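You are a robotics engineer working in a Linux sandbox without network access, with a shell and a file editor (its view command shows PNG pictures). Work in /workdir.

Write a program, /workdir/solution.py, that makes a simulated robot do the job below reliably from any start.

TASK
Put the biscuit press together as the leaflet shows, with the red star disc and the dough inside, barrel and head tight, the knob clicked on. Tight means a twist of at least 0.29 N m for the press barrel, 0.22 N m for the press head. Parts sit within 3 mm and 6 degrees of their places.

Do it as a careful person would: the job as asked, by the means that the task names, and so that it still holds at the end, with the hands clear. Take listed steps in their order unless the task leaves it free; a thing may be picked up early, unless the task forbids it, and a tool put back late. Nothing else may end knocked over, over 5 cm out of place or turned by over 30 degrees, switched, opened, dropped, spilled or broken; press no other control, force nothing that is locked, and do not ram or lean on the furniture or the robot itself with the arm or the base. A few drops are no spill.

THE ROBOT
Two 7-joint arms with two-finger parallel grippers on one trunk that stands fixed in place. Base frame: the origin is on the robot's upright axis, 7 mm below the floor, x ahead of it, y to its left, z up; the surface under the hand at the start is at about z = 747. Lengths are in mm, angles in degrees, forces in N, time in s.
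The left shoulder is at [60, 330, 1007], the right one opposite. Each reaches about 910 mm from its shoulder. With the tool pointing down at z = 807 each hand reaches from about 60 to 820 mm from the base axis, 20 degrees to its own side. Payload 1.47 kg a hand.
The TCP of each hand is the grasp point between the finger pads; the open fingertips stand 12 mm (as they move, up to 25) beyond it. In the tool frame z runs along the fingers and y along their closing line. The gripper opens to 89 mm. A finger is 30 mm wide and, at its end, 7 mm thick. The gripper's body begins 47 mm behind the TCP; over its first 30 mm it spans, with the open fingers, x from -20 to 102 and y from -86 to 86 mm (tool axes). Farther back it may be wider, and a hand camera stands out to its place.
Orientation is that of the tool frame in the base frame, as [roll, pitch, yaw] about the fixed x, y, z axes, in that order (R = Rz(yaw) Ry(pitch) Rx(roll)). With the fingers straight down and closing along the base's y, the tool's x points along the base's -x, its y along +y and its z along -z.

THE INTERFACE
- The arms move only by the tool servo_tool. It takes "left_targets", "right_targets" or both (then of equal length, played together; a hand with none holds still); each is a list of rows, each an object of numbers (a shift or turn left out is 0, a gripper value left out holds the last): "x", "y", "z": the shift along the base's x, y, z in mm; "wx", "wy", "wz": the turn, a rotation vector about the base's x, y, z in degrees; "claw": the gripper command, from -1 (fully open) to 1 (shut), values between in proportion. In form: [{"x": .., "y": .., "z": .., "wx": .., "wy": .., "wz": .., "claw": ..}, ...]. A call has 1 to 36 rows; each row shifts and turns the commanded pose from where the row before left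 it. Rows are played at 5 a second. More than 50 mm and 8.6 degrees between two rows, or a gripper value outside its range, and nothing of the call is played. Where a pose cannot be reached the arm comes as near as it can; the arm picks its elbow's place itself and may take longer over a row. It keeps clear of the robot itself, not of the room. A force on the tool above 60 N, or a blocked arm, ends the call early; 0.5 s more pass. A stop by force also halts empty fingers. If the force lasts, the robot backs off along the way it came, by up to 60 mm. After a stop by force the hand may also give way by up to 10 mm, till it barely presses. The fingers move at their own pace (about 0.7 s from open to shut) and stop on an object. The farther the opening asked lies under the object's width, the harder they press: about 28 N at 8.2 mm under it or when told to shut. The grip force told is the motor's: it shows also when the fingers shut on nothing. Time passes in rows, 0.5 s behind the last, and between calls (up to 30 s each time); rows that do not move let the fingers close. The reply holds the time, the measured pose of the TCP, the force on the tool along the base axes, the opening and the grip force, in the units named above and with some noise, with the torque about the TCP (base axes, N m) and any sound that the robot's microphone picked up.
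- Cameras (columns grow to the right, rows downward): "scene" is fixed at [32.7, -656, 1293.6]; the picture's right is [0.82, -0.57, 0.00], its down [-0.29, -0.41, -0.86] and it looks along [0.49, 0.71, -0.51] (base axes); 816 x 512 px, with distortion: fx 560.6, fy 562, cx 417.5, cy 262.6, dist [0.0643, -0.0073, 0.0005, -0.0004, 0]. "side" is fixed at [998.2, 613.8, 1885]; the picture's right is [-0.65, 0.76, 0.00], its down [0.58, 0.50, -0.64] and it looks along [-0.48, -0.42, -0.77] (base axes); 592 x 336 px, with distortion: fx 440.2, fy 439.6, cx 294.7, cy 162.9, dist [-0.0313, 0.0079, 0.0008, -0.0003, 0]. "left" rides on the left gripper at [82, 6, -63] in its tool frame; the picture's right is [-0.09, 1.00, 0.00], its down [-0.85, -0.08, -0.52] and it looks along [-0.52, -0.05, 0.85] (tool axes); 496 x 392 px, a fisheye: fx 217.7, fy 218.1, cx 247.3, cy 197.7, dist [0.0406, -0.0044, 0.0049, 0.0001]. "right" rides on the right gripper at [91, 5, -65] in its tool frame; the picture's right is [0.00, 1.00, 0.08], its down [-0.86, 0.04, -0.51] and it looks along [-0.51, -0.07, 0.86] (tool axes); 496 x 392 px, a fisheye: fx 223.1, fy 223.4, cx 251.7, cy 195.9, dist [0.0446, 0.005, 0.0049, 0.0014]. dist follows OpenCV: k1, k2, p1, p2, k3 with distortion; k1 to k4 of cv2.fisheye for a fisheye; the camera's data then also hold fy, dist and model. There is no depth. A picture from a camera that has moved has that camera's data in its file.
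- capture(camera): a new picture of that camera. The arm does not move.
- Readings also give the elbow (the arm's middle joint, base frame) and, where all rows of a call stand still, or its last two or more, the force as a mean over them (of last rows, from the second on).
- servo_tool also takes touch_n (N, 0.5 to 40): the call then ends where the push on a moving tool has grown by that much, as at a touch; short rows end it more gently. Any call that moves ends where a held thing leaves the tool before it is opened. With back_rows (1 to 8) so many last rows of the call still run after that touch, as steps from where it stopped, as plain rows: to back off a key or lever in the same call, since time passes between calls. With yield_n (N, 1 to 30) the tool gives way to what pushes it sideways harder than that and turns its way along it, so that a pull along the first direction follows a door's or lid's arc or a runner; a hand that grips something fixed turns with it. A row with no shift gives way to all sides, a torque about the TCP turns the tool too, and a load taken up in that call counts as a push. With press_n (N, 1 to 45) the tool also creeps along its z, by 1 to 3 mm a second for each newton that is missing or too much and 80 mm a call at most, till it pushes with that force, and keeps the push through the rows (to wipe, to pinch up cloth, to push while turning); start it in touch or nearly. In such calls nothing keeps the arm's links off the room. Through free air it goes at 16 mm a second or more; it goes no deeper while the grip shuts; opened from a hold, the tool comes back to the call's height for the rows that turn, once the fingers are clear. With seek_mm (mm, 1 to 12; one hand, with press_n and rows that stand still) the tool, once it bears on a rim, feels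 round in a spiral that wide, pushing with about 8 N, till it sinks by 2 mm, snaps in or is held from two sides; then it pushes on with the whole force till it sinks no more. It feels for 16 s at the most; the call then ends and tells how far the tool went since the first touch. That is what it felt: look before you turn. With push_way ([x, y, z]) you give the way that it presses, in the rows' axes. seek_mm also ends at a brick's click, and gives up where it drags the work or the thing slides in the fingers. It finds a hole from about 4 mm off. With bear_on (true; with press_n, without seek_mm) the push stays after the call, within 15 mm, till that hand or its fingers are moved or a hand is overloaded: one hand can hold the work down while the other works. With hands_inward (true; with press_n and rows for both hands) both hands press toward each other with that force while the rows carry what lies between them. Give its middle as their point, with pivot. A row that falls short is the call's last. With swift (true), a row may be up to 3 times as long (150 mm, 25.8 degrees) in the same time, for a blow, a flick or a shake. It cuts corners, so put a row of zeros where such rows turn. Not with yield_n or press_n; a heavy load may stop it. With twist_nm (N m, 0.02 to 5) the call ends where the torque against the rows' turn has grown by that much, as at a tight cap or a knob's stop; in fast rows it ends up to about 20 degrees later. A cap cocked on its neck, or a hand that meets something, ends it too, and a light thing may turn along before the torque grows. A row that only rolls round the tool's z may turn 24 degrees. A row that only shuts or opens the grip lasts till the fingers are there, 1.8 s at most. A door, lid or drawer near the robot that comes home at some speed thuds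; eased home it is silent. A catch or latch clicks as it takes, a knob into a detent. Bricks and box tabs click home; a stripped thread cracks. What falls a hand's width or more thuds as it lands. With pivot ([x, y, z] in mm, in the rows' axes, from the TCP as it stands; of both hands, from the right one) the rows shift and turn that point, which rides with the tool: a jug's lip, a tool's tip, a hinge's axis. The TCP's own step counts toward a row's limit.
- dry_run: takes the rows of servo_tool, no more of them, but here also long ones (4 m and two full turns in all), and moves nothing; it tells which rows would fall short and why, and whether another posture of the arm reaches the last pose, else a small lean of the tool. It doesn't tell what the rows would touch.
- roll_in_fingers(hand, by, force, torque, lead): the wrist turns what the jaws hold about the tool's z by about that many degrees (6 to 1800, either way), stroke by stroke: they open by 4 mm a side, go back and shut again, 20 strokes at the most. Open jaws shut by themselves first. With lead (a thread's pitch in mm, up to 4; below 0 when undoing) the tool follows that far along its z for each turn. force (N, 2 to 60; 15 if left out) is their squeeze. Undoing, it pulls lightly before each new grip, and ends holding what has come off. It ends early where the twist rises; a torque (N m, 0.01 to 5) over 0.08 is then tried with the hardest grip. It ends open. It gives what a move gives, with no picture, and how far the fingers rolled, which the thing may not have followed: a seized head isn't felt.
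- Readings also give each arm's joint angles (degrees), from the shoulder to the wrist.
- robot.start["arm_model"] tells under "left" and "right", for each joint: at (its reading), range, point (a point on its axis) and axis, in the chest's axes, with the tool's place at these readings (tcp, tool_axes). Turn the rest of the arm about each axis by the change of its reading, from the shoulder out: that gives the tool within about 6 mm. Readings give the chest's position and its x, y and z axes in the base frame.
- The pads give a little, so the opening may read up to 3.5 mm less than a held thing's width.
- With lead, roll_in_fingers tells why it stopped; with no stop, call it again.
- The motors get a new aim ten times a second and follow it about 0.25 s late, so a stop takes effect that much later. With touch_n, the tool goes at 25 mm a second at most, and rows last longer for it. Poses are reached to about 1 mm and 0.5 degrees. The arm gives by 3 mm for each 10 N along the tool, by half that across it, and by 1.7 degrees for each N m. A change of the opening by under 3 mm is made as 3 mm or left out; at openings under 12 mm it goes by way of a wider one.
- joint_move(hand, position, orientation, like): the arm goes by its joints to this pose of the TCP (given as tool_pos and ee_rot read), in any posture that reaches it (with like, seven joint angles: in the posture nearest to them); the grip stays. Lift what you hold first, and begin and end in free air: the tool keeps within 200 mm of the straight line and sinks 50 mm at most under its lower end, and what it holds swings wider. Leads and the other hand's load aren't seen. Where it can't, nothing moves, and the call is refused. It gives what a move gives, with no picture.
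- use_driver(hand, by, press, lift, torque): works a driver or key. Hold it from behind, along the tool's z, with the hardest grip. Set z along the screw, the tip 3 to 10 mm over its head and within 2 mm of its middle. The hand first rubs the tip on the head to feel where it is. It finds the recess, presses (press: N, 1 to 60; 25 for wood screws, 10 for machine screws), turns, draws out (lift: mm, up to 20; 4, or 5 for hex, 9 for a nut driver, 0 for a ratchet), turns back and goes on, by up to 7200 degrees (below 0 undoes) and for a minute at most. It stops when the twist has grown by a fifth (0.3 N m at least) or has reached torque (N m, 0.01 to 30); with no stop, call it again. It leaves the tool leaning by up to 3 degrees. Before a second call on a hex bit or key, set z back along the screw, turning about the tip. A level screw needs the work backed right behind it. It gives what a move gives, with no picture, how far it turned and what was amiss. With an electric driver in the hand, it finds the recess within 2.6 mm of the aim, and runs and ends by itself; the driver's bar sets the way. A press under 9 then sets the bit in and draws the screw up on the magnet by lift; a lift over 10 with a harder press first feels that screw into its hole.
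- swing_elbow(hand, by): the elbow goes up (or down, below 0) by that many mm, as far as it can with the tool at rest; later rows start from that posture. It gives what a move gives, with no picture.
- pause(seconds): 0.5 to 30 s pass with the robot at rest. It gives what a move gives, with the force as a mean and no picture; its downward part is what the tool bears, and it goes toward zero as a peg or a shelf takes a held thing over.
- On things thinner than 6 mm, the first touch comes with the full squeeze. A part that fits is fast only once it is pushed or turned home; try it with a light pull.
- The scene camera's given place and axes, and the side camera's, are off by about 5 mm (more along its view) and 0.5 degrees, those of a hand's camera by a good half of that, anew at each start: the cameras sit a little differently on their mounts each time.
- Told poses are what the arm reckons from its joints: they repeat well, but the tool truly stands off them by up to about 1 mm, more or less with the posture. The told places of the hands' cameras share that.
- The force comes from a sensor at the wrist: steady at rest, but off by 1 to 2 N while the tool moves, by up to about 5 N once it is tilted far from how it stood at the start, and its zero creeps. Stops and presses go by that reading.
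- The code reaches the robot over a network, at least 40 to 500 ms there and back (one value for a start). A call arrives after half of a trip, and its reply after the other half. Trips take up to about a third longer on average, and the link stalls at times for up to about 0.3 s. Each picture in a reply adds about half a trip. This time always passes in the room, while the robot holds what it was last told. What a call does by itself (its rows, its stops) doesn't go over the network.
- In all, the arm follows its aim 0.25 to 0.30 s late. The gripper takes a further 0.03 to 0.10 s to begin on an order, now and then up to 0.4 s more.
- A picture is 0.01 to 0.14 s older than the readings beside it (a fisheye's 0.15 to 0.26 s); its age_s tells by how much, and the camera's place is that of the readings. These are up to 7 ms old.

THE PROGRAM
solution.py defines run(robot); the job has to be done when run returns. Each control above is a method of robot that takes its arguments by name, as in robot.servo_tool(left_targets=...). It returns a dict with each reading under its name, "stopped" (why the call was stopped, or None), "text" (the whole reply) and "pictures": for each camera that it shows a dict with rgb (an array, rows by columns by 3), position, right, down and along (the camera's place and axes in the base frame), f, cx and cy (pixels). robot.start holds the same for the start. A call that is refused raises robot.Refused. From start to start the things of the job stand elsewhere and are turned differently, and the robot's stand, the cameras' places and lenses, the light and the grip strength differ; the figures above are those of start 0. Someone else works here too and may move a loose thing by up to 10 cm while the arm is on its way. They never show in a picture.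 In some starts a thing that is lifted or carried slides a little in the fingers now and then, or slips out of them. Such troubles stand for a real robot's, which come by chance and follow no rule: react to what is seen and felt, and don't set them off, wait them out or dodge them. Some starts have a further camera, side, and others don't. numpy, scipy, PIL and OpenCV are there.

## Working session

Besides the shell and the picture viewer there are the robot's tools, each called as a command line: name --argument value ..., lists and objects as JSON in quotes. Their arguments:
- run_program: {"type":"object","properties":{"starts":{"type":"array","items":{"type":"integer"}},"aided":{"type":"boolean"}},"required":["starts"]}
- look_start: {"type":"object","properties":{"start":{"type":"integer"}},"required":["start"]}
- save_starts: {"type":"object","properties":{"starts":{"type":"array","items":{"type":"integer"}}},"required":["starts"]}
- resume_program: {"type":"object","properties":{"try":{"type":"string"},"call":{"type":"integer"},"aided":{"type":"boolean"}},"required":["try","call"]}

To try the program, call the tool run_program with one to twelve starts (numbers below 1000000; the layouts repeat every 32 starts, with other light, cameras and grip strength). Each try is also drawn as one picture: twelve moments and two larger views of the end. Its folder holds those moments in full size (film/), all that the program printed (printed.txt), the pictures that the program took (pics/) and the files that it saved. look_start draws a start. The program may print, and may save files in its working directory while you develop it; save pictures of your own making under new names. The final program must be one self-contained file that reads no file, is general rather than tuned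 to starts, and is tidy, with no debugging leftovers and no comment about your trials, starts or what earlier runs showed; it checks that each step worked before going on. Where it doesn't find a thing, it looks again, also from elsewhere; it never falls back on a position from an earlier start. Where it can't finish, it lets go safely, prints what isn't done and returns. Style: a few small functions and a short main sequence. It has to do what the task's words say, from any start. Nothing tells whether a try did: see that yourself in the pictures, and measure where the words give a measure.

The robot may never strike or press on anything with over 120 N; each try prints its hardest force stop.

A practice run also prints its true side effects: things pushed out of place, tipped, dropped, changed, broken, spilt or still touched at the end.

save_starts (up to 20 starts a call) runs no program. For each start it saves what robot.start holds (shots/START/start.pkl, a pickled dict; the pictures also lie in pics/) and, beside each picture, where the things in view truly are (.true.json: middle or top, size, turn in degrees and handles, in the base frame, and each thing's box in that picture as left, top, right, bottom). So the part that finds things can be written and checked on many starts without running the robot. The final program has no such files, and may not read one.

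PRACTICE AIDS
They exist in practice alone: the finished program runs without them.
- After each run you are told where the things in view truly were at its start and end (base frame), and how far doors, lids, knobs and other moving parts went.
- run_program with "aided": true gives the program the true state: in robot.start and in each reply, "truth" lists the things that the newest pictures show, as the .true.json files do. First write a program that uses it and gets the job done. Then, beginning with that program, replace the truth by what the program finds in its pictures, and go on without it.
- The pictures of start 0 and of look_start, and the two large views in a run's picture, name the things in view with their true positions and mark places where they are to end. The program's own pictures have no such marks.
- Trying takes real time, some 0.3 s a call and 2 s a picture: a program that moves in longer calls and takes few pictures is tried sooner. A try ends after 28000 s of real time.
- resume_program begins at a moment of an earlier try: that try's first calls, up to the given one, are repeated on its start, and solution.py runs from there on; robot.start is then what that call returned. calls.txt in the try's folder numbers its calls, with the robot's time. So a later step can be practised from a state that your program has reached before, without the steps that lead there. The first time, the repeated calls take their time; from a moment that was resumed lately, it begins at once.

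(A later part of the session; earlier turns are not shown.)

```bash
cd /workdir && cat src/e_steps.py
```

```text
# ----------------------------------------------------------------- looking

def go(scene, arm, goal):
    """Takes a hand to a pose; a load is carried no higher over things than it must be."""
    if arm.part:
        way = arm.way_to(goal)
        arm.follow(*map(arm.raised, way, maximum_filter1d(scene.rises(arm, way), 3)), goal)
    arm.travel(goal)


def look(scene, arm):
    return scene.adjust([arm.look()])[0]


def look_around(scene, arm, tool):
    """Two pictures from either side of a pose, each from as low as the room allows."""
    goals, views = sorted((shifted(tool, y=y) for y in (-55, 55)), key=lambda goal: length(goal.at - arm.tool.at)), []
    for goal, rise in zip(goals, scene.rises(arm, goals)):
        go(scene, arm, arm.raised(goal, rise))
        views.append(look(scene, arm))
        arm.hide_load(views[-1])
    return views


def look_down(scene, arm, point, azimuth, height=110, back=30):
    """Two pictures of a point from above; back draws the camera over it."""
    arm.jaws(89)
    return look_around(scene, arm, shifted(Tool(point + UP * height, hand_axes(azimuth)), x=-back))


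def find_again(scene, arm, part, place):
    """Searches for a part round the place where it was last, then all over the table."""
    near = np.r_[arm.overhead(Tool(place, hand_axes(0))).at[:2], scene.table]
    views = [view for azimuth in (75, -15) for view in look_down(scene, arm, near, arm.side * azimuth, 170)]
    if scene.search(part, views) < SEEN + 0.15 or length(scene.loose[part].at - place) > 250:
        arm.park()
        for each in (arm,) if arm.other.busy else (arm, arm.other):
            views += scene.adjust(each.survey(lowest=320 * (BARREL in scene.built)))
        scene.search(part, views)


def find_press(scene, arm, views):
    """Notes where the press stands; if it has been moved, it is looked at once more."""
    score, place = scene.locate(views, 0.05)
    moved = length(place - scene.press) > 15
    if score < 0.1 or moved:
        score, place = scene.locate(views + look_around(scene, arm, arm.raised(arm.tool, 70)), 0.05)
    if score < 0.1:
        raise Setback("the press was not to be seen")
    scene.press = place


def check_press(scene, view):
    if length(scene.locate([view], 0.2)[1] - scene.press) > 6:
        raise Setback("the press was not where it had been")


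def has_sunk(scene, arm, part):
    """Presses lightly into the press, and tells whether the fingertips found no part hanging in its mouth."""
    level = (scene.top(BARREL) - UP * 12 if part is DOUGH else scene.top(DISC)) + UP * fingertip(0)
    arm.travel(Tool(level + UP * 70, arm.tool.axes))
    arm.jaws(0)
    arm.feel(level - UP * 4, 2.5 if part is DOUGH else 4)
    reached = arm.tool.at[2] - level[2]
    arm.move(level + UP * 70)
    return reached < 4


def is_seated(scene, arm, part):
    """Checks that a part sits in its place: by its outline or, if it lies inside, by its colour."""
    top = max(map(scene.top, scene.built), key=lambda point: point[2])
    views = look_down(scene, arm, top, arm.side * 75, *((110, 90) if part in INNER else (70, 0)))
    find_press(scene, arm, views)
    shown = ROD if part is PLUNGER else part
    seat = scene.seat(shown)
    if part in INNER:
        return off_colour(part, every_pose([seat.at], [UP]), views)[0] < 0.1 and has_sunk(scene, arm, part)
    pose = confirm(shown, seat, views, 1.5, 0.15 if part is PLUNGER else 0.27)
    return bool(pose) and length(pose.at - seat.at) < 6 and angle(pose.axis, UP) < 15


# ------------------------------------------------------------ moving parts

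def grasps(part, pose, width, grips):
    for axis, (rank, (lean, under, beyond)), side, roll, room in product(
            (pose.axis, -pose.axis)[:part.ends], enumerate(grips), (1, -1), range(0, 360, 15), (16, 7)):
        axes = part.shape.frames(axis, UP + [1e-3, 0, 0]).T @ hand_axes(roll, side * lean)
        tool = shifted(Tool(pose.at + axis * (part.shape.height / 2 - under), axes), z=beyond - fingertip(width))
        cost = 2 * rank + 4 * (side < 0) + (room < 10) + 20 * abs(axes[2, 1])
        if axes[2, 2] < -0.55 and (lean or side > 0):
            yield Option(cost, tool, (width + room, width))


def plan_grasp(scene, arm, part):
    """A grasp with which the part can be stood upright or, failing that, one across its thick end."""
    pose, (radius, bottom, top) = scene.loose[part], part.shape.drums[0]
    across = [(lean, (part.shape.height - bottom - top) / 2, 4) for lean in (105, 90, 120, 135, 75)]
    for width, grips in (part.width * scene.scale, part.grips), (2 * radius, across):
        grasp = scene.choose(arm, grasps(part, pose, width, grips), part, margin=-2)
        if grasp:
            return grasp
    find_again(scene, arm, part, pose.at)
    raise Setback("there was no room to take it")


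def pick(scene, arm, part):
    """Finds a part's exact pose, makes sure from close by that it is still there, and lifts it."""
    arm.jaws(89)
    views = look_around(scene, arm, shifted(plan_grasp(scene, arm, part).tool, x=-30, z=-100))
    pose = confirm(part, scene.loose[part], views)
    if pose:
        scene.loose[part] = pose
        _, tool, (opening, width) = plan_grasp(scene, arm, part)
        arm.travel(arm.raised(shifted(tool, z=-100), 0))
        arm.jaws(opening)
        arm.move(shifted(tool, z=-45).at)
        pose = confirm(part, pose, [look(scene, arm)], 1)
    if pose is None or length(pose.at - scene.loose[part].at) > 5:
        arm.move(arm.tool.at + UP * 60)
        find_again(scene, arm, part, scene.loose[part].at)
        raise Setback("it was not where it had been")
    blocked = arm.feel(tool.at, 4) and length(arm.tool.at - tool.at) > 4
    arm.held, arm.taken_at = in_hand(arm.tool, part, scene.loose[part]), arm.tool
    if blocked or not arm.grip(width, soft=part in (DOUGH, SEAL)):
        arm.jaws(opening)
        arm.move(shifted(tool, z=-60).at)
        scene.fixtures.append(np.array([shifted(tool, 0, y * opening, fingertip(width) - 1).at for y in (-0.5, 0.5)]))
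        raise Setback("the fingers did not get round it")
    arm.part = part
    del scene.loose[part]
    arm.move(shifted(tool, z=-10).at + UP * 35, step=15)


def put_down(scene, arm, tool):
    go(scene, arm, Tool(tool.at + UP * 25, tool.axes))
    arm.feel(tool.at - UP * 8)
    scene.loose[arm.part] = in_room(arm.tool, arm.held)
    arm.release()


def bring_near(scene, arm):
    """Lays the held part down in a free place, turned so that it can be taken by its top."""
    lying = in_room(arm.taken_at, arm.held)
    height = lying.at[2] - arm.part.shape.surface(lying)[:, 2].min()
    sites = sorted(scene.area(420, 700, scene.boards[1].at[1], scene.boards[0].at[1], step=20),
                   key=lambda site: length(site[:2] - [560, arm.side * 200]))
    for site in (site for site in sites if scene.is_free(site, arm.part.shape.height / 2 + 25)):
        turned = (turn(UP, arm.side * toward - azimuth_of(lying.axis)) @ arm.taken_at.axes for toward in range(60, 181, 20))
        option = scene.choose(arm, (Option(0, Tool(site + UP * height - axes @ arm.held.at, axes), [70]) for axes in turned),
                              margin=2)
        if option:
            return put_down(scene, arm, option.tool)
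    raise Unfinished(f"there is no free place to turn the {arm.part.name}")


def check_hold(arm, view):
    """Notes if the held part has slid between the pads."""
    expected, seen = in_room(arm.tool, arm.held), arm.part._replace(shape=copy(arm.part.shape))
    if arm.part is DOUGH:
        seen.shape.squash = min(arm.read("opening") / (2 * DOUGH.shape.radius), 1)
    closing = arm.tool.axes[:, 1]
    pose = confirm(seen, expected, [view], 2.5 * np.eye(3) - 2 * np.outer(closing, closing))
    if pose is None and (arm.read("opening") < arm.part.width - 8 or arm.read("gripper_force") < 0.7):
        arm.part = None
        raise Slipped("it was no longer in the fingers")
    if pose and (length(pose.at - expected.at) > 4 or angle(pose.axis, expected.axis) > 4):
        arm.held = in_hand(arm.tool, arm.part, pose)
    arm.hide_load(view)


def hover(scene, arm, target):
    """Brings the held part upright over a part of the press, and tells the hand's azimuth."""
    def over(height, azimuth):
        return upright(arm.held, scene.top(target) + UP * (arm.part.shape.height / 2 + height), azimuth)

    options = (Option(0, over(0, azimuth), [arm.read("opening") + 13]) for azimuth in range(0, 360, 15))
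    option = scene.choose(arm, options, *scene.built)
    if option is None:
        raise Unfinished("there is no room for the hand over the press")
    azimuth = hand_azimuth(option.tool.axes)
    find_press(scene, arm, look_around(scene, arm, over(30, azimuth)))
    go(scene, arm, over(25, azimuth))
    view = look(scene, arm)
    check_hold(arm, view)
    check_press(scene, view)
    return azimuth


def hook_in(arm, level, out):
    """Dips the tilted barrel's edge into the foot ring, draws the ring along by it, and rights the barrel."""
    edge = in_room(level, arm.held).at + out * BARREL.shape.radius - UP * BARREL.shape.height / 2
    hinge = np.cross(UP, out)
    tilted = Tool(edge + turn(hinge, 10) @ (level.at - edge) - out * 4, turn(hinge, 10) @ level.axes)
    arm.move(arm.tool.at + UP * 12)
    arm.follow(Tool(tilted.at + UP * 6, tilted.axes))
    arm.feel(tilted.at - UP * 8)
    rows = [{"z": 1}, STILL] + rows_for(out * 5.5, 0 * hinge, 1.2) + rows_for(out * 2, -10 * hinge, 0.25)
    arm.play(rows + [STILL], pivot=(edge - out * 4 - tilted.at).tolist())


def insert(scene, arm, target):
    """Lowers the held part into or over a part of the press, feeling round where it catches."""
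    part, azimuth = arm.part, hover(scene, arm, target)
    meeting = scene.top(target) + UP * part.shape.height / 2
    level, depth = upright(arm.held, meeting, azimuth), meeting[2] - scene.seat(part).at[2]

    def sinks(offset):
        if length(LEVEL @ (level.at + offset - arm.tool.at)) > 0.1:
            arm.travel(Tool(level.at + offset + UP * 7, level.axes))
        arm.feel(level.at + offset - UP * (depth + 5))
        return level.at[2] - arm.tool.at[2]

    rim = sinks(heading(azimuth + 90) * 6) if part in (BARREL, KNOB) else 0
    probes = PROBES[:2] if part in INNER else PROBES
    if part is BARREL:
        hook_in(arm, level, heading(azimuth + 180))
        probes = [LEVEL @ (arm.tool.at - level.at)]
    if not any(sinks(offset) - rim > part.entry for offset in probes):
        arm.move(level.at + UP * 30)
        raise Setback("it did not go in")
    arm.release()


def fetcher(scene, arms, part):
    """The arm that is to bring a part; the other one makes room."""
    arm = next((arm for arm in arms.values() if arm.part), None)
    if arm is None:
        leaning = scene.loose[part].at[1] + 170 * SIDES.get(part.hand, 0)
        arm = arms["left" if leaning > 0 and not arms["left"].busy else "right"]
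    if not arm.other.busy:
        arm.other.park()
    return arm


def fit(scene, arms, part, target):
    """Fetches a part and puts it in its place."""
    arm = fetcher(scene, arms, part)
    try:
        if not arm.part:
            pick(scene, arm, part)
        if angle(arm.held.axis, -UP) > 70:
            bring_near(scene, arm)
            raise Setback("it had to be turned first")
        insert(scene, arm, target)
    except Slipped as slip:
        print(f"the {part.name}: {slip}")
    place = arm.tool.at
    scene.built.append(part)
    if persist(f"look at the {part.name}", lambda: [is_seated(scene, arm, part)])[0]:
        return True
    scene.loose[part] = scene.seat(scene.built.pop())
    find_again(scene, arm, part, place)
    raise Setback("it was not in its place")


def persist(name, attempt, tries=6):
    """Repeats an attempt till it succeeds."""
    for _ in range(tries):
        try:
            return attempt()
        except Setback as setback:
            print(f"{name}: {setback}")
    raise Unfinished(f"{tries} attempts failed")


# ---------------------------------------------------------------- screwing

def holds(arm, site):
    """Ways for the left hand to steady the foot ring, with its camera just over the table."""
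    for rank, azimuth in enumerate((110, 120, 100, 170, 185)):
        axes = hand_axes(azimuth, 45)
        height = max(35.5, 17 - axes[2] @ arm.lens)
        yield Option(rank / 2, Tool(site + heading(azimuth) * (50 - height) + UP * height, axes), [72])


def choose_site(scene, arms):
    """Where both hands can work on the press: under the foot ring if that will do."""
    foot, middle = scene.loose[FOOT], (scene.boards[0].at + scene.boards[1].at) / 2

    def stretch(site):
        return max(length((site - arm.shoulder)[:2]) for arm in arms.values())

    def is_workable(site):
        return scene.is_free(site, 62, FOOT) and scene.choose(arms["left"], holds(arms["left"], site), FOOT, BARREL, margin=5)

    here = np.r_[foot.at[:2], scene.table]
    sites = scene.area(middle[0] - 60, middle[0] + 120, middle[1] - 160, middle[1] + 160, step=20)
    sites = [here] * bool(stretch(here) < 590) + sorted(sites[sites[:, 0] > 420], key=stretch)
    site = next(filter(is_workable, sites), None)
    if site is None:
        raise Unfinished("there is no free place to build the press")
    return site


def stand_foot(scene, arms):
    arm = fetcher(scene, arms, FOOT)
    try:
        if not arm.part:
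            scene.press = choose_site(scene, arms)
            if length(scene.loose[FOOT].at - scene.seat(FOOT).at) > 6:
                pick(scene, arm, FOOT)
        if arm.part:
            put_down(scene, arm, upright(arm.held, scene.seat(FOOT).at, arm.side * 75))
    except Slipped:
        scene.loose[FOOT] = Pose(arm.tool.at, UP)
    pose = confirm(FOOT, scene.seat(FOOT), look_down(scene, arm, scene.top(FOOT), arm.side * 75))
    if pose is None or length(pose.at - scene.seat(FOOT).at) > 8 or angle(pose.axis, UP) > 8:
        find_again(scene, arm, FOOT, scene.loose[FOOT].at)
        raise Setback("it was not in its place")
    del scene.loose[FOOT]
    scene.press[:2], scene.built = pose.at[:2], [FOOT]


def steady(scene, arm):
    """Takes hold of the foot ring from the side."""
    hold = scene.choose(arm, holds(arm, scene.press), *scene.built)
    if hold is None:
        raise Unfinished("there is no room to steady the foot ring")
    arm.jaws(72)
    offset = hold.tool.at - scene.press
    find_press(scene, arm, look_around(scene, arm, shifted(hold.tool, x=-30, z=-130)))
    tool = Tool(scene.press + offset, hold.tool.axes)
    if length(tool.at - hold.tool.at) > 15:
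        raise Setback("the press was not where it had been")
    arm.move(shifted(tool, z=-130).at, shifted(tool, z=-50).at)
    check_press(scene, look(scene, arm))
    arm.take(tool, FOOT.width * scene.scale)


def take_top(scene, arm, part, azimuth):
    """Grips the top of a part of the press from above."""
    find_press(scene, arm, look_down(scene, arm, scene.top(part), azimuth, 70, 0))
    width = part.width * scene.scale
    grip = Tool(scene.top(part) + UP * (fingertip(width) - 12), hand_axes(azimuth))
    arm.travel(shifted(grip, z=-25))
    check_press(scene, look(scene, arm))
    arm.jaws(width + 12)
    arm.take(grip, width)


def run_down(arm, width):
    """Turns a part till the twist rises, in strokes short enough to miss the other hand."""
    for _ in range(32):
        snug = arm.play([{"wz": -9, "z": -0.075}] * 6, twist_nm=0.14)
        arm.play([claw(width + 11)] + [{"wz": 18}] * 3 * (not snug))
        if snug:
            return
        if not arm.grip(width):
            break
    raise Setback("the thread did not take")


def tighten(arm, width, torque):
    """Turns a snug part on in small steps, and tells the twist that it took."""
    arm.play([STILL] * 3)
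    zero, twist = arm.read("moment")[2], 0
    arm.grip(width)
    for _ in range(27):
        arm.play([{"wz": -2}, STILL, STILL])
        twist = arm.read("moment")[2] - zero
        if twist > torque:
            break
    return twist


def screw(scene, arms, part, torque):
    """Screws a part tight with the right hand while the left one steadies the press."""
    left, right, width = arms["left"], arms["right"], part.width * scene.scale
    right.park()
    try:
        steady(scene, left)
        azimuth = hand_azimuth(left.tool.axes) % 360 - 180 + 27
        take_top(scene, right, part, azimuth)
        run_down(right, width)
        scene.lift[part] = 0
        right.follow(Tool(right.tool.at, hand_axes(azimuth)))
        twist = tighten(right, width, 1.5 * torque)
    finally:
        right.release()
        right.park()
        left.release(130)
        left.park()
    if twist < 1.15 * torque or not is_seated(scene, right, part):
        raise Setback(f"it was not home and tight at a twist of {twist:.2f} N m")
    print(f"The {part.name} took a twist of {twist:.2f} N m.")


# ---------------------------------------------------------------- the knob

def hold_rod(scene, arms):
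    """Lifts the plunger off the dough and hands its rod to the left hand, which will back it."""
    left, right = arms["left"], arms["right"]
    take_top(scene, right, ROD, 0)
    options = (Option(rank, Tool(scene.seat(ROD).at + UP * 4 + heading(azimuth) * 10, hand_axes(azimuth, 80)), [30])
               for rank, azimuth in enumerate((100, 115, 85, 170)))
    hold = scene.choose(left, options, *scene.built)
    if hold is None:
        raise Unfinished("there is no room to hold the rod")
    left.travel(shifted(hold.tool, z=-110))
    left.jaws(30)
    right.move(right.tool.at + UP * 38, step=10)
    try:
        left.move(shifted(hold.tool, z=-35).at)
        left.take(hold.tool, ROD.width * scene.scale)
    except Setback:
        left.release(110)
        right.feel(right.tool.at - UP * 38)
        raise
    finally:
        right.release()
    scene.lift.update({PLUNGER: 38, ROD: 38, KNOB: 38})


def click(scene, arm):
    """Pushes on the knob in short, ever firmer strokes till it is heard to snap on."""
    top = scene.top(KNOB) + UP * fingertip(0)
    arm.travel(Tool(top + UP * 10, arm.tool.axes))
    arm.jaws(0)
    for run_up, depth in ((50, 12), (50, 18), (50, 24), (50, 30), (150, 10), (150, 15), (150, 20), (150, 25)):
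        arm.feel(top - UP * 30)
        arm.play([{"z": (run_up - depth) / 4}] * 4 + [STILL, {"z": -run_up}, STILL], swift=run_up > 50)
        snapped = "snap" in str(arm.readings.get("heard"))
        arm.move(top + UP * 40)
        arm.move(top + UP * 10)
        if snapped:
            return


def fasten_knob(scene, arms):
    """Clicks the knob on, tries it with a light pull, and lets the plunger down on the dough by it."""
    left, right = arms["left"], arms["right"]
    click(scene, right)
    take_top(scene, right, KNOB, 0)
    start = right.tool.at
    if not right.feel(start + UP * 8, 3):
        right.feel(start)
        right.release()
        raise Setback("it came off at a light pull")
    left.release(110)
    right.feel(start - UP * (scene.lift[KNOB] + 10), 2)
    right.release()
    left.park()
    scene.lift.clear()


def inspect(scene, arms):
    if not is_seated(scene, arms["right"], KNOB):
        raise Setback("the knob was not seen in its place")


# ----------------------------------------------------------------- the job

STEPS = (("stand the foot ring up", stand_foot),
         ("put the star disc in", fit, DISC, FOOT),
         ("put the sealing ring in", fit, SEAL, FOOT),
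         ("set the barrel on", fit, BARREL, FOOT),
         ("screw the barrel tight", screw, BARREL, 0.29),
         ("put the dough in", fit, DOUGH, BARREL),
         ("put the plunger in", fit, PLUNGER, BARREL),
         ("set the head on", fit, HEAD, ROD),
         ("screw the head tight", screw, HEAD, 0.22),
         ("put the collar on", fit, COLLAR, ROD),
         ("hold the rod", hold_rod),
         ("set the knob on", fit, KNOB, ROD),
         ("click the knob on", fasten_knob),
         ("check the press", inspect))


def withdraw(scene, arm):
    """Puts back what the hand carries, lets go and gets clear."""
    try:
        if arm.part:
            put_down(scene, arm, arm.taken_at)
        elif arm.busy:
            arm.release(100)
        arm.park()
    except Setback as setback:
        print(f"The {arm.hand} hand did not get clear: {setback}.")


def run(robot):
    readings = dict(robot.start)
    arms = {hand: Arm(robot, hand, readings) for hand in SIDES}
    left, right = arms.values()
    left.other, right.other = right, left
    scene, to_do = None, list(STEPS)
    try:
        right.park()
        scene = Scene(left.survey() + right.survey())
        while to_do:
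            name, step, *arguments = to_do[0]
            persist(name, lambda: step(scene, arms, *arguments))
            del to_do[0]
        print("The press is put together.")
    except (Setback, Unfinished) as failure:
        print(f"Stopped, as {failure}. Not done: {', '.join(name for name, *_ in to_do)}.")
    withdraw(scene, right)
    withdraw(scene, left)
```

```bash
cd /workdir && cat dev/wrap.py && cat dev/mk.sh && cat dev/ed.py dev/lib.py && sh dev/mk.sh && wc -l solution.py
```

```text
# ---- dev wrapper
import builtins,pickle,traceback,time,sys
np.set_printoptions(precision=1,suppress=True,linewidth=250)
class D: t=0; truth={}; n=0; rec=[]; scene=None; last={}; scores=[]
def log(*a):
    with open('log.txt','a') as f: builtins.print('%4d %3.0f'%(D.n,D.t),*a,file=f)
def print(*a):
    log('PRINT',*a); builtins.print(*a)
TN={'foot ring':'press foot ring','barrel':'press barrel','dough':'dough log','head':'press head','collar':'stop collar','knob':'plunger knob','rod':'plunger'}
def true(part):
    t=D.truth.get(TN.get(part.name,part.name))
    if t: return np.array(t['centre'])+UP*(39.2*(D.scene.scale if D.scene else 1))*(part is ROD),t['tilt']
    return np.full(3,np.nan),-1
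class Spy:
    def __init__(s,r): s._r=r; s.start=r.start; s.Refused=r.Refused
    def __getattr__(s,k):
        def f(**a):
            try: r=getattr(s._r,k)(**a)
            except s.Refused as e: D.n+=1; log('REFUSED',k,str(e)[:200],a if k=='joint_move' else ''); raise
            D.n+=1; D.t=r.get('time_s',D.t); D.truth.update({t['name']:t for t in r.get('truth') or []})
            if k!='capture':
                D.last=r
                ex={k:v for k,v in r.items() if not k.startswith(('left_','right_','chest','stopped')) and k not in('text','truth','pictures','time_s') and 'joints allow' not in k}
                h=a.get('hand') or ('left' if 'left_targets' in a else 'right')
                st=(r['stopped'] or '').replace('the force on the tool changed by as much as was asked','TOUCH').split('; the commanded')[0].replace('stopped in ','')
                D.st=st.split('TOUCH')[-1]
                if ex or (st and 'TOUCH' not in st): log('    ',k[:5],h,r[h+'_tool_pos'],'F',r[h+'_ft_force'],st[:160],str(ex or '')[:200])
            return r
        return f
def spy(name,after,owner=None):
    orig=getattr(owner,name) if owner else globals()[name]
    def f(*a,**k):
        r=orig(*a,**k); after(r,*a,**k); return r
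    setattr(owner,name,f) if owner else globals().__setitem__(name,f)
def pack(v): return dict(picture={k:(np.asarray(x,np.uint8) if k=='rgb' else x) for k,x in v.picture.items()},hand=v.hand,tool=tuple(v.tool),eye=v.eye,axes=v.axes,white=v.white,free=np.packbits(v.free>0))
def _confirm(r,part,guess,views,*a,**k):
    T,tilt=true(part); who=sys._getframe(2).f_code.co_name
    p=r or guess; P=Pose(p.at[None],p.axis[None])
    log('  see' if r else '  UNSEEN',who,part.name,'s %.2f'%support(part.shape,P,views,2)[0],'oc %.2f'%off_colour(part,P,views)[0],'d',p.at-guess.at,'err',p.at-T,'tilt %.0f/%d'%(angle(p.axis,UP),tilt))
    D.rec.append(dict(n=D.n,who=who,part=part.name,guess=tuple(guess),views=[pack(v) for v in views],true=T,tilt=tilt,scale=D.scene.scale,table=D.scene.table,result=r and tuple(r)))
spy('confirm',_confirm)
def _oc(r,part,poses,views):
    if sys._getframe(2).f_code.co_name=='is_seated':
        log('  colour',part.name,'oc %.2f'%r[0],(tints(part,poses,views)[0]*100).round(),'err',poses.at[0]-true(part)[0],true(part)[1])
        D.rec.append(dict(n=D.n,who='colour',part=part.name,guess=(poses.at[0],UP),views=[pack(v) for v in views],true=true(part)[0],tilt=true(part)[1],scale=D.scene.scale,table=D.scene.table,result=None))
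        if LENIENT: r[0]=0
LENIENT=False
spy('off_colour',_oc)
def _scene(r,s,views):
    D.scene=s; log('scene table %.1f scale %.2f'%(s.table,s.scale),s.errors,'true table',(D.truth.get('disc stand') or {}).get('foot_top_z'))
    D.rec.append(dict(who='survey',views=[pack(v) for v in views],truth=dict(D.truth)))
    for p,q in s.loose.items(): log('   ',p.name,q.at,q.at-true(p)[0],'tilt %.0f/%d'%(angle(q.axis,UP),true(p)[1]))
spy('__init__',_scene,Scene)
def _search(r,s,part,views):
    if D.scene:
        log('  SEARCH',part.name,len(views),'%.2f'%r,s.loose[part].at,s.loose[part].at-true(part)[0],'tilt %.0f/%d'%(angle(s.loose[part].axis,UP),true(part)[1]))
        D.rec.append(dict(n=D.n,who='search',part=part.name,views=[pack(v) for v in views],true=true(part)[0],tilt=true(part)[1],scale=s.scale,table=s.table))
spy('search',_search,Scene)
def _locate(r,s,views,trust):
    who=sys._getframe(3).f_code.co_name; T=true(FOOT)[0]
    log('  press',who,len(views),'%.2f'%r[0],'d',(r[1]-s.press)[:2],'err',(r[1]-T)[:2],*(('rod',(true(ROD)[0]-T)[:2],true(ROD)[1]) if PLUNGER in s.built else ()))
    D.rec.append(dict(n=D.n,who='press',by=who,built=[p.name for p in s.built],lift={p.name:x for p,x in s.lift.items()},press=s.press.copy(),views=[pack(v) for v in views],true=T,scale=s.scale,table=s.table,found=r[1]))
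spy('locate',_locate,Scene)
def _choose(r,s,arm,options,*ig,**k):
    if r: log('  choose',sys._getframe(2).f_code.co_name,'cost %.1f'%r.cost,r.tool.at,'x',r.tool.axes[:,0],'z',r.tool.axes[:,2],np.array(r.openings),'gaps',np.sort(s.gaps(r.tool,np.concatenate(list(map(hand_boxes,r.openings))),s.obstacles(*ig)))[:3])
spy('choose',_choose,Scene)
spy('grip',lambda r,s,w,**k:(r and sys._getframe(2).f_code.co_name=='run_down') or log('  grip',r,'%.1f'%w,s.read('opening'),s.read('gripper_force')),Arm)
def _feel(r,s,at,*a,**k):
    log('  feel',r,D.st,'short',s.tool.at-at,*(('held err',in_room(s.tool,s.held).at-true(s.part)[0],true(s.part)[1]) if s.part else ()))
spy('feel',_feel,Arm)
def _play(r,s,rows,**k):
    who=sys._getframe(2).f_code.co_name
    y=lambda n:(D.truth.get(n) or {}).get('yaw',0)
    if who=='tighten' or (who=='run_down' and r): log('  turn',who,'M',(s.read('moment')*100),'F',s.read('ft_force'),'z %.1f'%s.tool.at[2],'yaws',y('press foot ring'),(y('press barrel')-y('press foot ring'))%360,(y('press head')-y('press barrel'))%360)
    if who=='click': log('  tap',rows[0],rows[-2],true(KNOB)[0]-true(ROD)[0],true(ROD),D.last['left_tool_pos'],s.read('ft_force'))
spy('play',_play,Arm)
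_run=run
def run(robot):
    t=time.time()
    try: _run(Spy(robot))
    except Exception: log(' | '.join(l.strip() for l in traceback.format_exc().splitlines() if 'File' in l or not l.startswith(' '))[-400:]); builtins.print('CRASH',traceback.format_exc().splitlines()[-1])
    log('END real %.0f'%(time.time()-t)); pickle.dump(D.rec,open('rec.pkl','wb'))
cd /workdir; cat src/*.py dev/wrap.py > solution.py; python3 -m pyflakes solution.py 2>/dev/null | head; python3 -c "import solution"; wc -l src/*.py | tail -1
import glob
def rep(a,b,files=None):
    hits=[f for f in (files or sorted(glob.glob('/workdir/src/*.py'))) if a in open(f).read()]
    assert len(hits)==1 and open(hits[0]).read().count(a)==1,(hits,a)
    s=open(hits[0]).read(); open(hits[0],'w').write(s.replace(a,b))
def redef(name,new):
    import re
    for f in sorted(glob.glob('/workdir/src/*.py')):
        s=open(f).read(); ind=len(new)-len(new.lstrip(' ')) if new else None
        m=re.search(r'^( %s)def %s\(.*\n(?:(?:\1 +.*)?\n)*'%('{%d}'%ind if new else '*',name),s,re.M)
        if m:
            old=m.group(0); tail=old[len(old.rstrip('\n')):]
            open(f,'w').write(s[:m.start()]+(new.rstrip('\n')+tail if new else '')+s[m.end():]); return
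    assert 0,name
import pickle,glob,time,sys,warnings,os
exec(open('/workdir/src/a_geometry.py').read()+open('/workdir/src/b_vision.py').read())
np.set_printoptions(precision=1,suppress=True,linewidth=200)
TN={'foot ring':'press foot ring','barrel':'press barrel','dough':'dough log','head':'press head','collar':'stop collar','knob':'plunger knob'}
def loadv(f):
    d=pickle.load(open(f,'rb')); tr=d['truth']
    V=[View(c,c['hand'],Tool(c['p'],c['R']),c['o']) for c in d['views']]
    if 'cal' not in d:
        d['cal']=calibrate(V,740); pickle.dump(d,open(f,'wb'))
    tz,err=d['cal']
    top=grid(np.arange(420,800,10),np.arange(-500,500,10),[tz])[None]
    white={h:np.ma.median(np.ma.concatenate([(lambda c:c-c[:,1:2])(v.colours(top)[0]) for v in V if v.hand==h]),0).data for h in err}
    for v in V: v.correct(err[v.hand],white[v.hand])
    return V,tz,tr
from mont import mont
BY={p.name:p for p in PARTS+(ROD,)}
def unpack(d):
    v=View.__new__(View); v.picture=d['picture']; v.hand=d['hand']; v.tool=Tool(*d['tool']); v.eye=d['eye']; v.axes=d['axes']; v.white=d['white']; v.rgb=v.picture['rgb'].astype(np.float32)
    v.free=np.unpackbits(d['free'])[:v.rgb.shape[0]*v.rgb.shape[1]].reshape(v.rgb.shape[:2]).astype(np.float32); v.fields={}
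    return v
def recs(pattern,who=None,part=None):
    for f in sorted(glob.glob('/workdir/runs/%s/rec.pkl'%pattern)):
        for r in pickle.load(open(f,'rb')):
            if (who is None or r['who'] in who) and (part is None or r.get('part') in part):
                r['run']=f.split('/')[-2]; r['V']=[unpack(v) for v in r['views']]
                for p in BY.values(): p.shape.resize(r.get('scale',1))
                yield r
def zoom(v,o,size,n=300,shape=None,pose=None):
    d=unit(np.array(o)-v.eye); ex=unit(np.cross(v.axes[1],d)); ey=np.cross(d,ex)
    a,b=np.meshgrid(*[(np.arange(n)-n/2+.5)*size/n]*2)
    im=cv2.remap(v.rgb,*v.pixels(o+a[...,None]*ex+b[...,None]*ey),cv2.INTER_CUBIC)
    im=np.clip(255*(np.clip(im,0,255)/255)**.75,0,255).astype(np.uint8)[:,:,::-1].copy()
    if shape:
        F=shape.frames(pose.axis,v.eye-pose.at); eye=F@(v.eye-pose.at); E=shape.edges(3,length(eye[:2])+1)
        at,al,f,s=E.transpose(1,0,2); seen=((eye-at)*f).sum(1)>=0; seen|=((eye-at)*s).sum(1)>=0
        P=pose.at+at[seen]@F-v.eye; P=P/(P@d)[:,None]*length(o-v.eye)
        for x,y in zip(P@ex,P@ey): cv2.circle(im,(int((x/size+.5)*n),int((y/size+.5)*n)),1,(0,255,0),-1)
    return im
def offline(run,k=None):
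    """Scene + fake arms from a run's survey"""
    g=globals(); exec(''.join(open('/workdir/src/%s.py'%n).read() for n in('c_scene','d_arm','e_steps')),g)
    r=next(recs(run,['survey']))
    V=[View(v.picture,v.hand,v.tool,89) for v in r['V']]
    S=Scene(V)
    class R: start=pickle.load(open('/workdir/shots/%d/start.pkl'%(k or 0),'rb'))
    rd=dict(R.start); A={h:Arm(R,h,rd) for h in SIDES}
    return S,A,r['truth'],V
 1338 total
1421 solution.py
```

run_program --starts '[12,32,35,36]' --aided true

```text
start 12: the program ran to its end; ended at 1261 s after 756 calls; force stops 0; side effects: none; picture: runs/034_start12/film.png
truly, at the start (base frame, mm): press foot ring middle [507.0, -23.0, 750.0], turned 30.0 degrees; star disc middle [381.0, 294.0, 767.0], turned -107.0 degrees; sealing ring middle [472.0, 253.0, 765.0], turned 129.0 degrees; dough log middle [584.0, 435.0, 763.0], turned 63.0 degrees; plunger middle [395.0, -222.0, 802.0], turned 28.0 degrees; stop collar middle [334.0, -210.0, 759.0], turned 89.0 degrees; press barrel middle [592.0, 322.0, 774.0], turned -97.0 degrees; press head middle [468.0, -416.0, 745.0], turned 63.0 degrees; plunger knob middle [345.0, -410.0, 750.0], turned -37.0 degrees; diamond disc middle [390.0, 237.0, 767.0], turned -83.0 degrees; disc stand middle [471.0, 307.0, 751.0], turned -83.0 degrees; flower disc middle [375.0, 355.0, 767.0], turned -83.0 degrees; plunger stand middle [432.0, -288.0, 749.0], turned -91.0 degrees; biscuit press leaflet middle [765.0, -132.0, 869.0], turned -82.0 degrees
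truly, at the end (base frame, mm): press foot ring middle [509.0, -71.0, 750.0], turned 52.0 degrees; star disc middle [510.0, -71.0, 749.0], turned -105.0 degrees; sealing ring middle [509.0, -71.0, 753.0], turned 132.0 degrees; dough log middle [510.0, -71.0, 777.0], turned 66.0 degrees; plunger middle [509.0, -71.0, 853.0], turned 27.0 degrees; stop collar middle [509.0, -71.0, 868.0], turned 89.0 degrees; press barrel middle [509.0, -71.0, 804.0], turned -91.0 degrees; press head middle [509.0, -71.0, 852.0], turned -74.0 degrees; plunger knob middle [509.0, -71.0, 907.0], turned -22.0 degrees; flower disc middle [375.0, 355.0, 767.0], turned -83.0 degrees; diamond disc middle [390.0, 237.0, 767.0], turned -83.0 degrees; plunger stand middle [432.0, -288.0, 749.0], turned -91.0 degrees; disc stand middle [471.0, 307.0, 751.0], turned -83.0 degrees
set the barrel on: it did not go in
set the barrel on: it did not go in
set the barrel on: it did not go in
set the barrel on: it did not go in
set the barrel on: it did not go in
The barrel took a twist of 0.45 N m.
The head took a twist of 0.39 N m.
The press is put together.

start 32: the program ran to its end; ended at 1063 s after 702 calls; force stops 0; side effects: none; picture: runs/034_start32/film.png
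truly, at the start (base frame, mm): press foot ring middle [552.0, 162.0, 760.0], turned 147.0 degrees; star disc middle [404.0, 450.0, 777.0], turned 91.0 degrees; sealing ring middle [473.0, 385.0, 776.0], turned 90.0 degrees; dough log middle [297.0, 336.0, 764.0], turned 128.0 degrees; plunger middle [422.0, -217.0, 813.0], turned 36.0 degrees; stop collar middle [537.0, -320.0, 770.0], turned -61.0 degrees; press barrel middle [585.0, 225.0, 769.0], turned -77.0 degrees; press head middle [454.0, -103.0, 755.0], turned -13.0 degrees; plunger knob middle [362.0, -323.0, 761.0], turned 165.0 degrees; diamond disc middle [391.0, 392.0, 777.0], turned -105.0 degrees; disc stand middle [492.0, 427.0, 761.0], turned -105.0 degrees; flower disc middle [423.0, 508.0, 777.0], turned -105.0 degrees; plunger stand middle [436.0, -228.0, 759.0], turned -106.0 degrees; biscuit press leaflet middle [753.0, -5.0, 879.0], turned -91.0 degrees
truly, at the end (base frame, mm): press foot ring middle [428.0, -2.0, 760.0], turned 119.0 degrees; star disc middle [429.0, -2.0, 760.0], turned 76.0 degrees; sealing ring middle [429.0, -3.0, 763.0], turned 70.0 degrees; dough log middle [430.0, -2.0, 788.0], turned 44.0 degrees; plunger middle [428.0, -2.0, 865.0], turned 37.0 degrees; stop collar middle [428.0, -2.0, 880.0], turned -61.0 degrees; press barrel middle [428.0, -2.0, 816.0], turned -138.0 degrees; press head middle [428.0, -2.0, 863.0], turned -52.0 degrees; plunger knob middle [428.0, -2.0, 920.0], turned -165.0 degrees; diamond disc middle [391.0, 392.0, 777.0], turned -105.0 degrees; flower disc middle [423.0, 508.0, 777.0], turned -105.0 degrees; disc stand middle [492.0, 427.0, 761.0], turned -105.0 degrees; plunger stand middle [436.0, -228.0, 759.0], turned -106.0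 degrees
The barrel took a twist of 0.56 N m.
The head took a twist of 0.48 N m.
The press is put together.

start 35: the program ran to its end; ended at 1133 s after 676 calls; force stops 0; side effects: none; picture: runs/034_start35/film.png
truly, at the start (base frame, mm): press foot ring middle [677.0, 10.0, 747.0], turned 2.0 degrees; star disc middle [517.0, 354.0, 764.0], turned -124.0 degrees; sealing ring middle [571.0, 278.0, 763.0], turned -111.0 degrees; dough log middle [572.0, 372.0, 775.0], turned 15.0 degrees; plunger middle [792.0, -180.0, 746.0], turned 73.0 degrees; stop collar middle [433.0, -298.0, 741.0], turned -68.0 degrees; press barrel middle [719.0, 429.0, 756.0], turned -41.0 degrees; press head middle [578.0, -294.0, 742.0], turned -42.0 degrees; plunger knob middle [512.0, -170.0, 762.0], turned -100.0 degrees; diamond disc middle [491.0, 299.0, 764.0], turned -111.0 degrees; plunger stand middle [576.0, -158.0, 746.0], turned -91.0 degrees; flower disc middle [534.0, 409.0, 764.0], turned -111.0 degrees; disc stand middle [594.0, 322.0, 749.0], turned -111.0 degrees
truly, at the end (base frame, mm): press foot ring middle [529.0, -2.0, 747.0], turned 2.0 degrees; star disc middle [529.0, -1.0, 746.0], turned -109.0 degrees; sealing ring middle [528.0, -2.0, 750.0], turned -112.0 degrees; dough log middle [636.0, 346.0, 775.0], turned 15.0 degrees; plunger middle [792.0, -180.0, 746.0], turned 73.0 degrees; stop collar middle [433.0, -298.0, 741.0], turned -68.0 degrees; press barrel middle [529.0, -2.0, 800.0], turned 75.0 degrees; press head middle [578.0, -294.0, 742.0], turned -42.0 degrees; plunger knob middle [512.0, -170.0, 762.0], turned -100.0 degrees; diamond disc middle [491.0, 299.0, 764.0], turned -111.0 degrees; flower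 disc middle [534.0, 409.0, 764.0], turned -111.0 degrees; disc stand middle [594.0, 322.0, 749.0], turned -111.0 degrees; plunger stand middle [576.0, -158.0, 746.0], turned -91.0 degrees
set the barrel on: it was not in its place
set the barrel on: it was not where it had been
set the barrel on: it was not where it had been
set the barrel on: it was not where it had been
set the barrel on: it was not where it had been
set the barrel on: it was not where it had been
Stopped, as 6 attempts failed. Not done: set the barrel on, screw the barrel tight, put the dough in, put the plunger in, set the head on, screw the head tight, put the collar on, hold the rod, set the knob on, click the knob on, check the press.

start 36: the program ran to its end; ended at 1252 s after 783 calls; force stops 0; side effects: none; picture: runs/034_start36/film.png
truly, at the start (base frame, mm): press foot ring middle [463.0, 168.0, 759.0], turned -94.0 degrees; star disc middle [318.0, 374.0, 776.0], turned 64.0 degrees; sealing ring middle [406.0, 326.0, 774.0], turned -100.0 degrees; dough log middle [572.0, 278.0, 773.0], turned -72.0 degrees; plunger middle [545.0, -179.0, 813.0], turned -115.0 degrees; stop collar middle [547.0, -67.0, 754.0], turned 37.0 degrees; press barrel middle [361.0, 510.0, 776.0], turned 145.0 degrees; press head middle [322.0, -276.0, 764.0], turned 24.0 degrees; plunger knob middle [482.0, -161.0, 776.0], turned -92.0 degrees; diamond disc middle [323.0, 316.0, 776.0], turned -88.0 degrees; biscuit press leaflet middle [747.0, 47.0, 879.0], turned -92.0 degrees; disc stand middle [405.0, 377.0, 760.0], turned -88.0 degrees; flower disc middle [318.0, 430.0, 776.0], turned -88.0 degrees; plunger stand middle [469.0, -217.0, 759.0], turned -89.0 degrees
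truly, at the end (base frame, mm): press foot ring middle [439.0, -4.0, 759.0], turned -94.0 degrees; star disc middle [439.0, -5.0, 759.0], turned 44.0 degrees; sealing ring middle [439.0, -4.0, 762.0], turned -45.0 degrees; dough log middle [572.0, 278.0, 773.0], turned -72.0 degrees; plunger middle [545.0, -179.0, 813.0], turned -115.0 degrees; stop collar middle [547.0, -67.0, 754.0], turned 37.0 degrees; press barrel middle [440.0, -4.0, 815.0], turned 5.0 degrees; press head middle [322.0, -276.0, 764.0], turned 24.0 degrees; plunger knob middle [482.0, -161.0, 776.0], turned -92.0 degrees; flower disc middle [318.0, 430.0, 776.0], turned -88.0 degrees; diamond disc middle [323.0, 316.0, 776.0], turned -88.0 degrees; disc stand middle [405.0, 377.0, 760.0], turned -88.0 degrees; plunger stand middle [469.0, -217.0, 759.0], turned -89.0 degrees
screw the barrel tight: the thread did not take
screw the barrel tight: the thread did not take
screw the barrel tight: the thread did not take
screw the barrel tight: the thread did not take
screw the barrel tight: the press was not where it had been
screw the barrel tight: the press was not where it had been
Stopped, as 6 attempts failed. Not done: screw the barrel tight, put the dough in, put the plunger in, set the head on, screw the head tight, put the collar on, hold the rod, set the knob on, click the knob on, check the press.
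```

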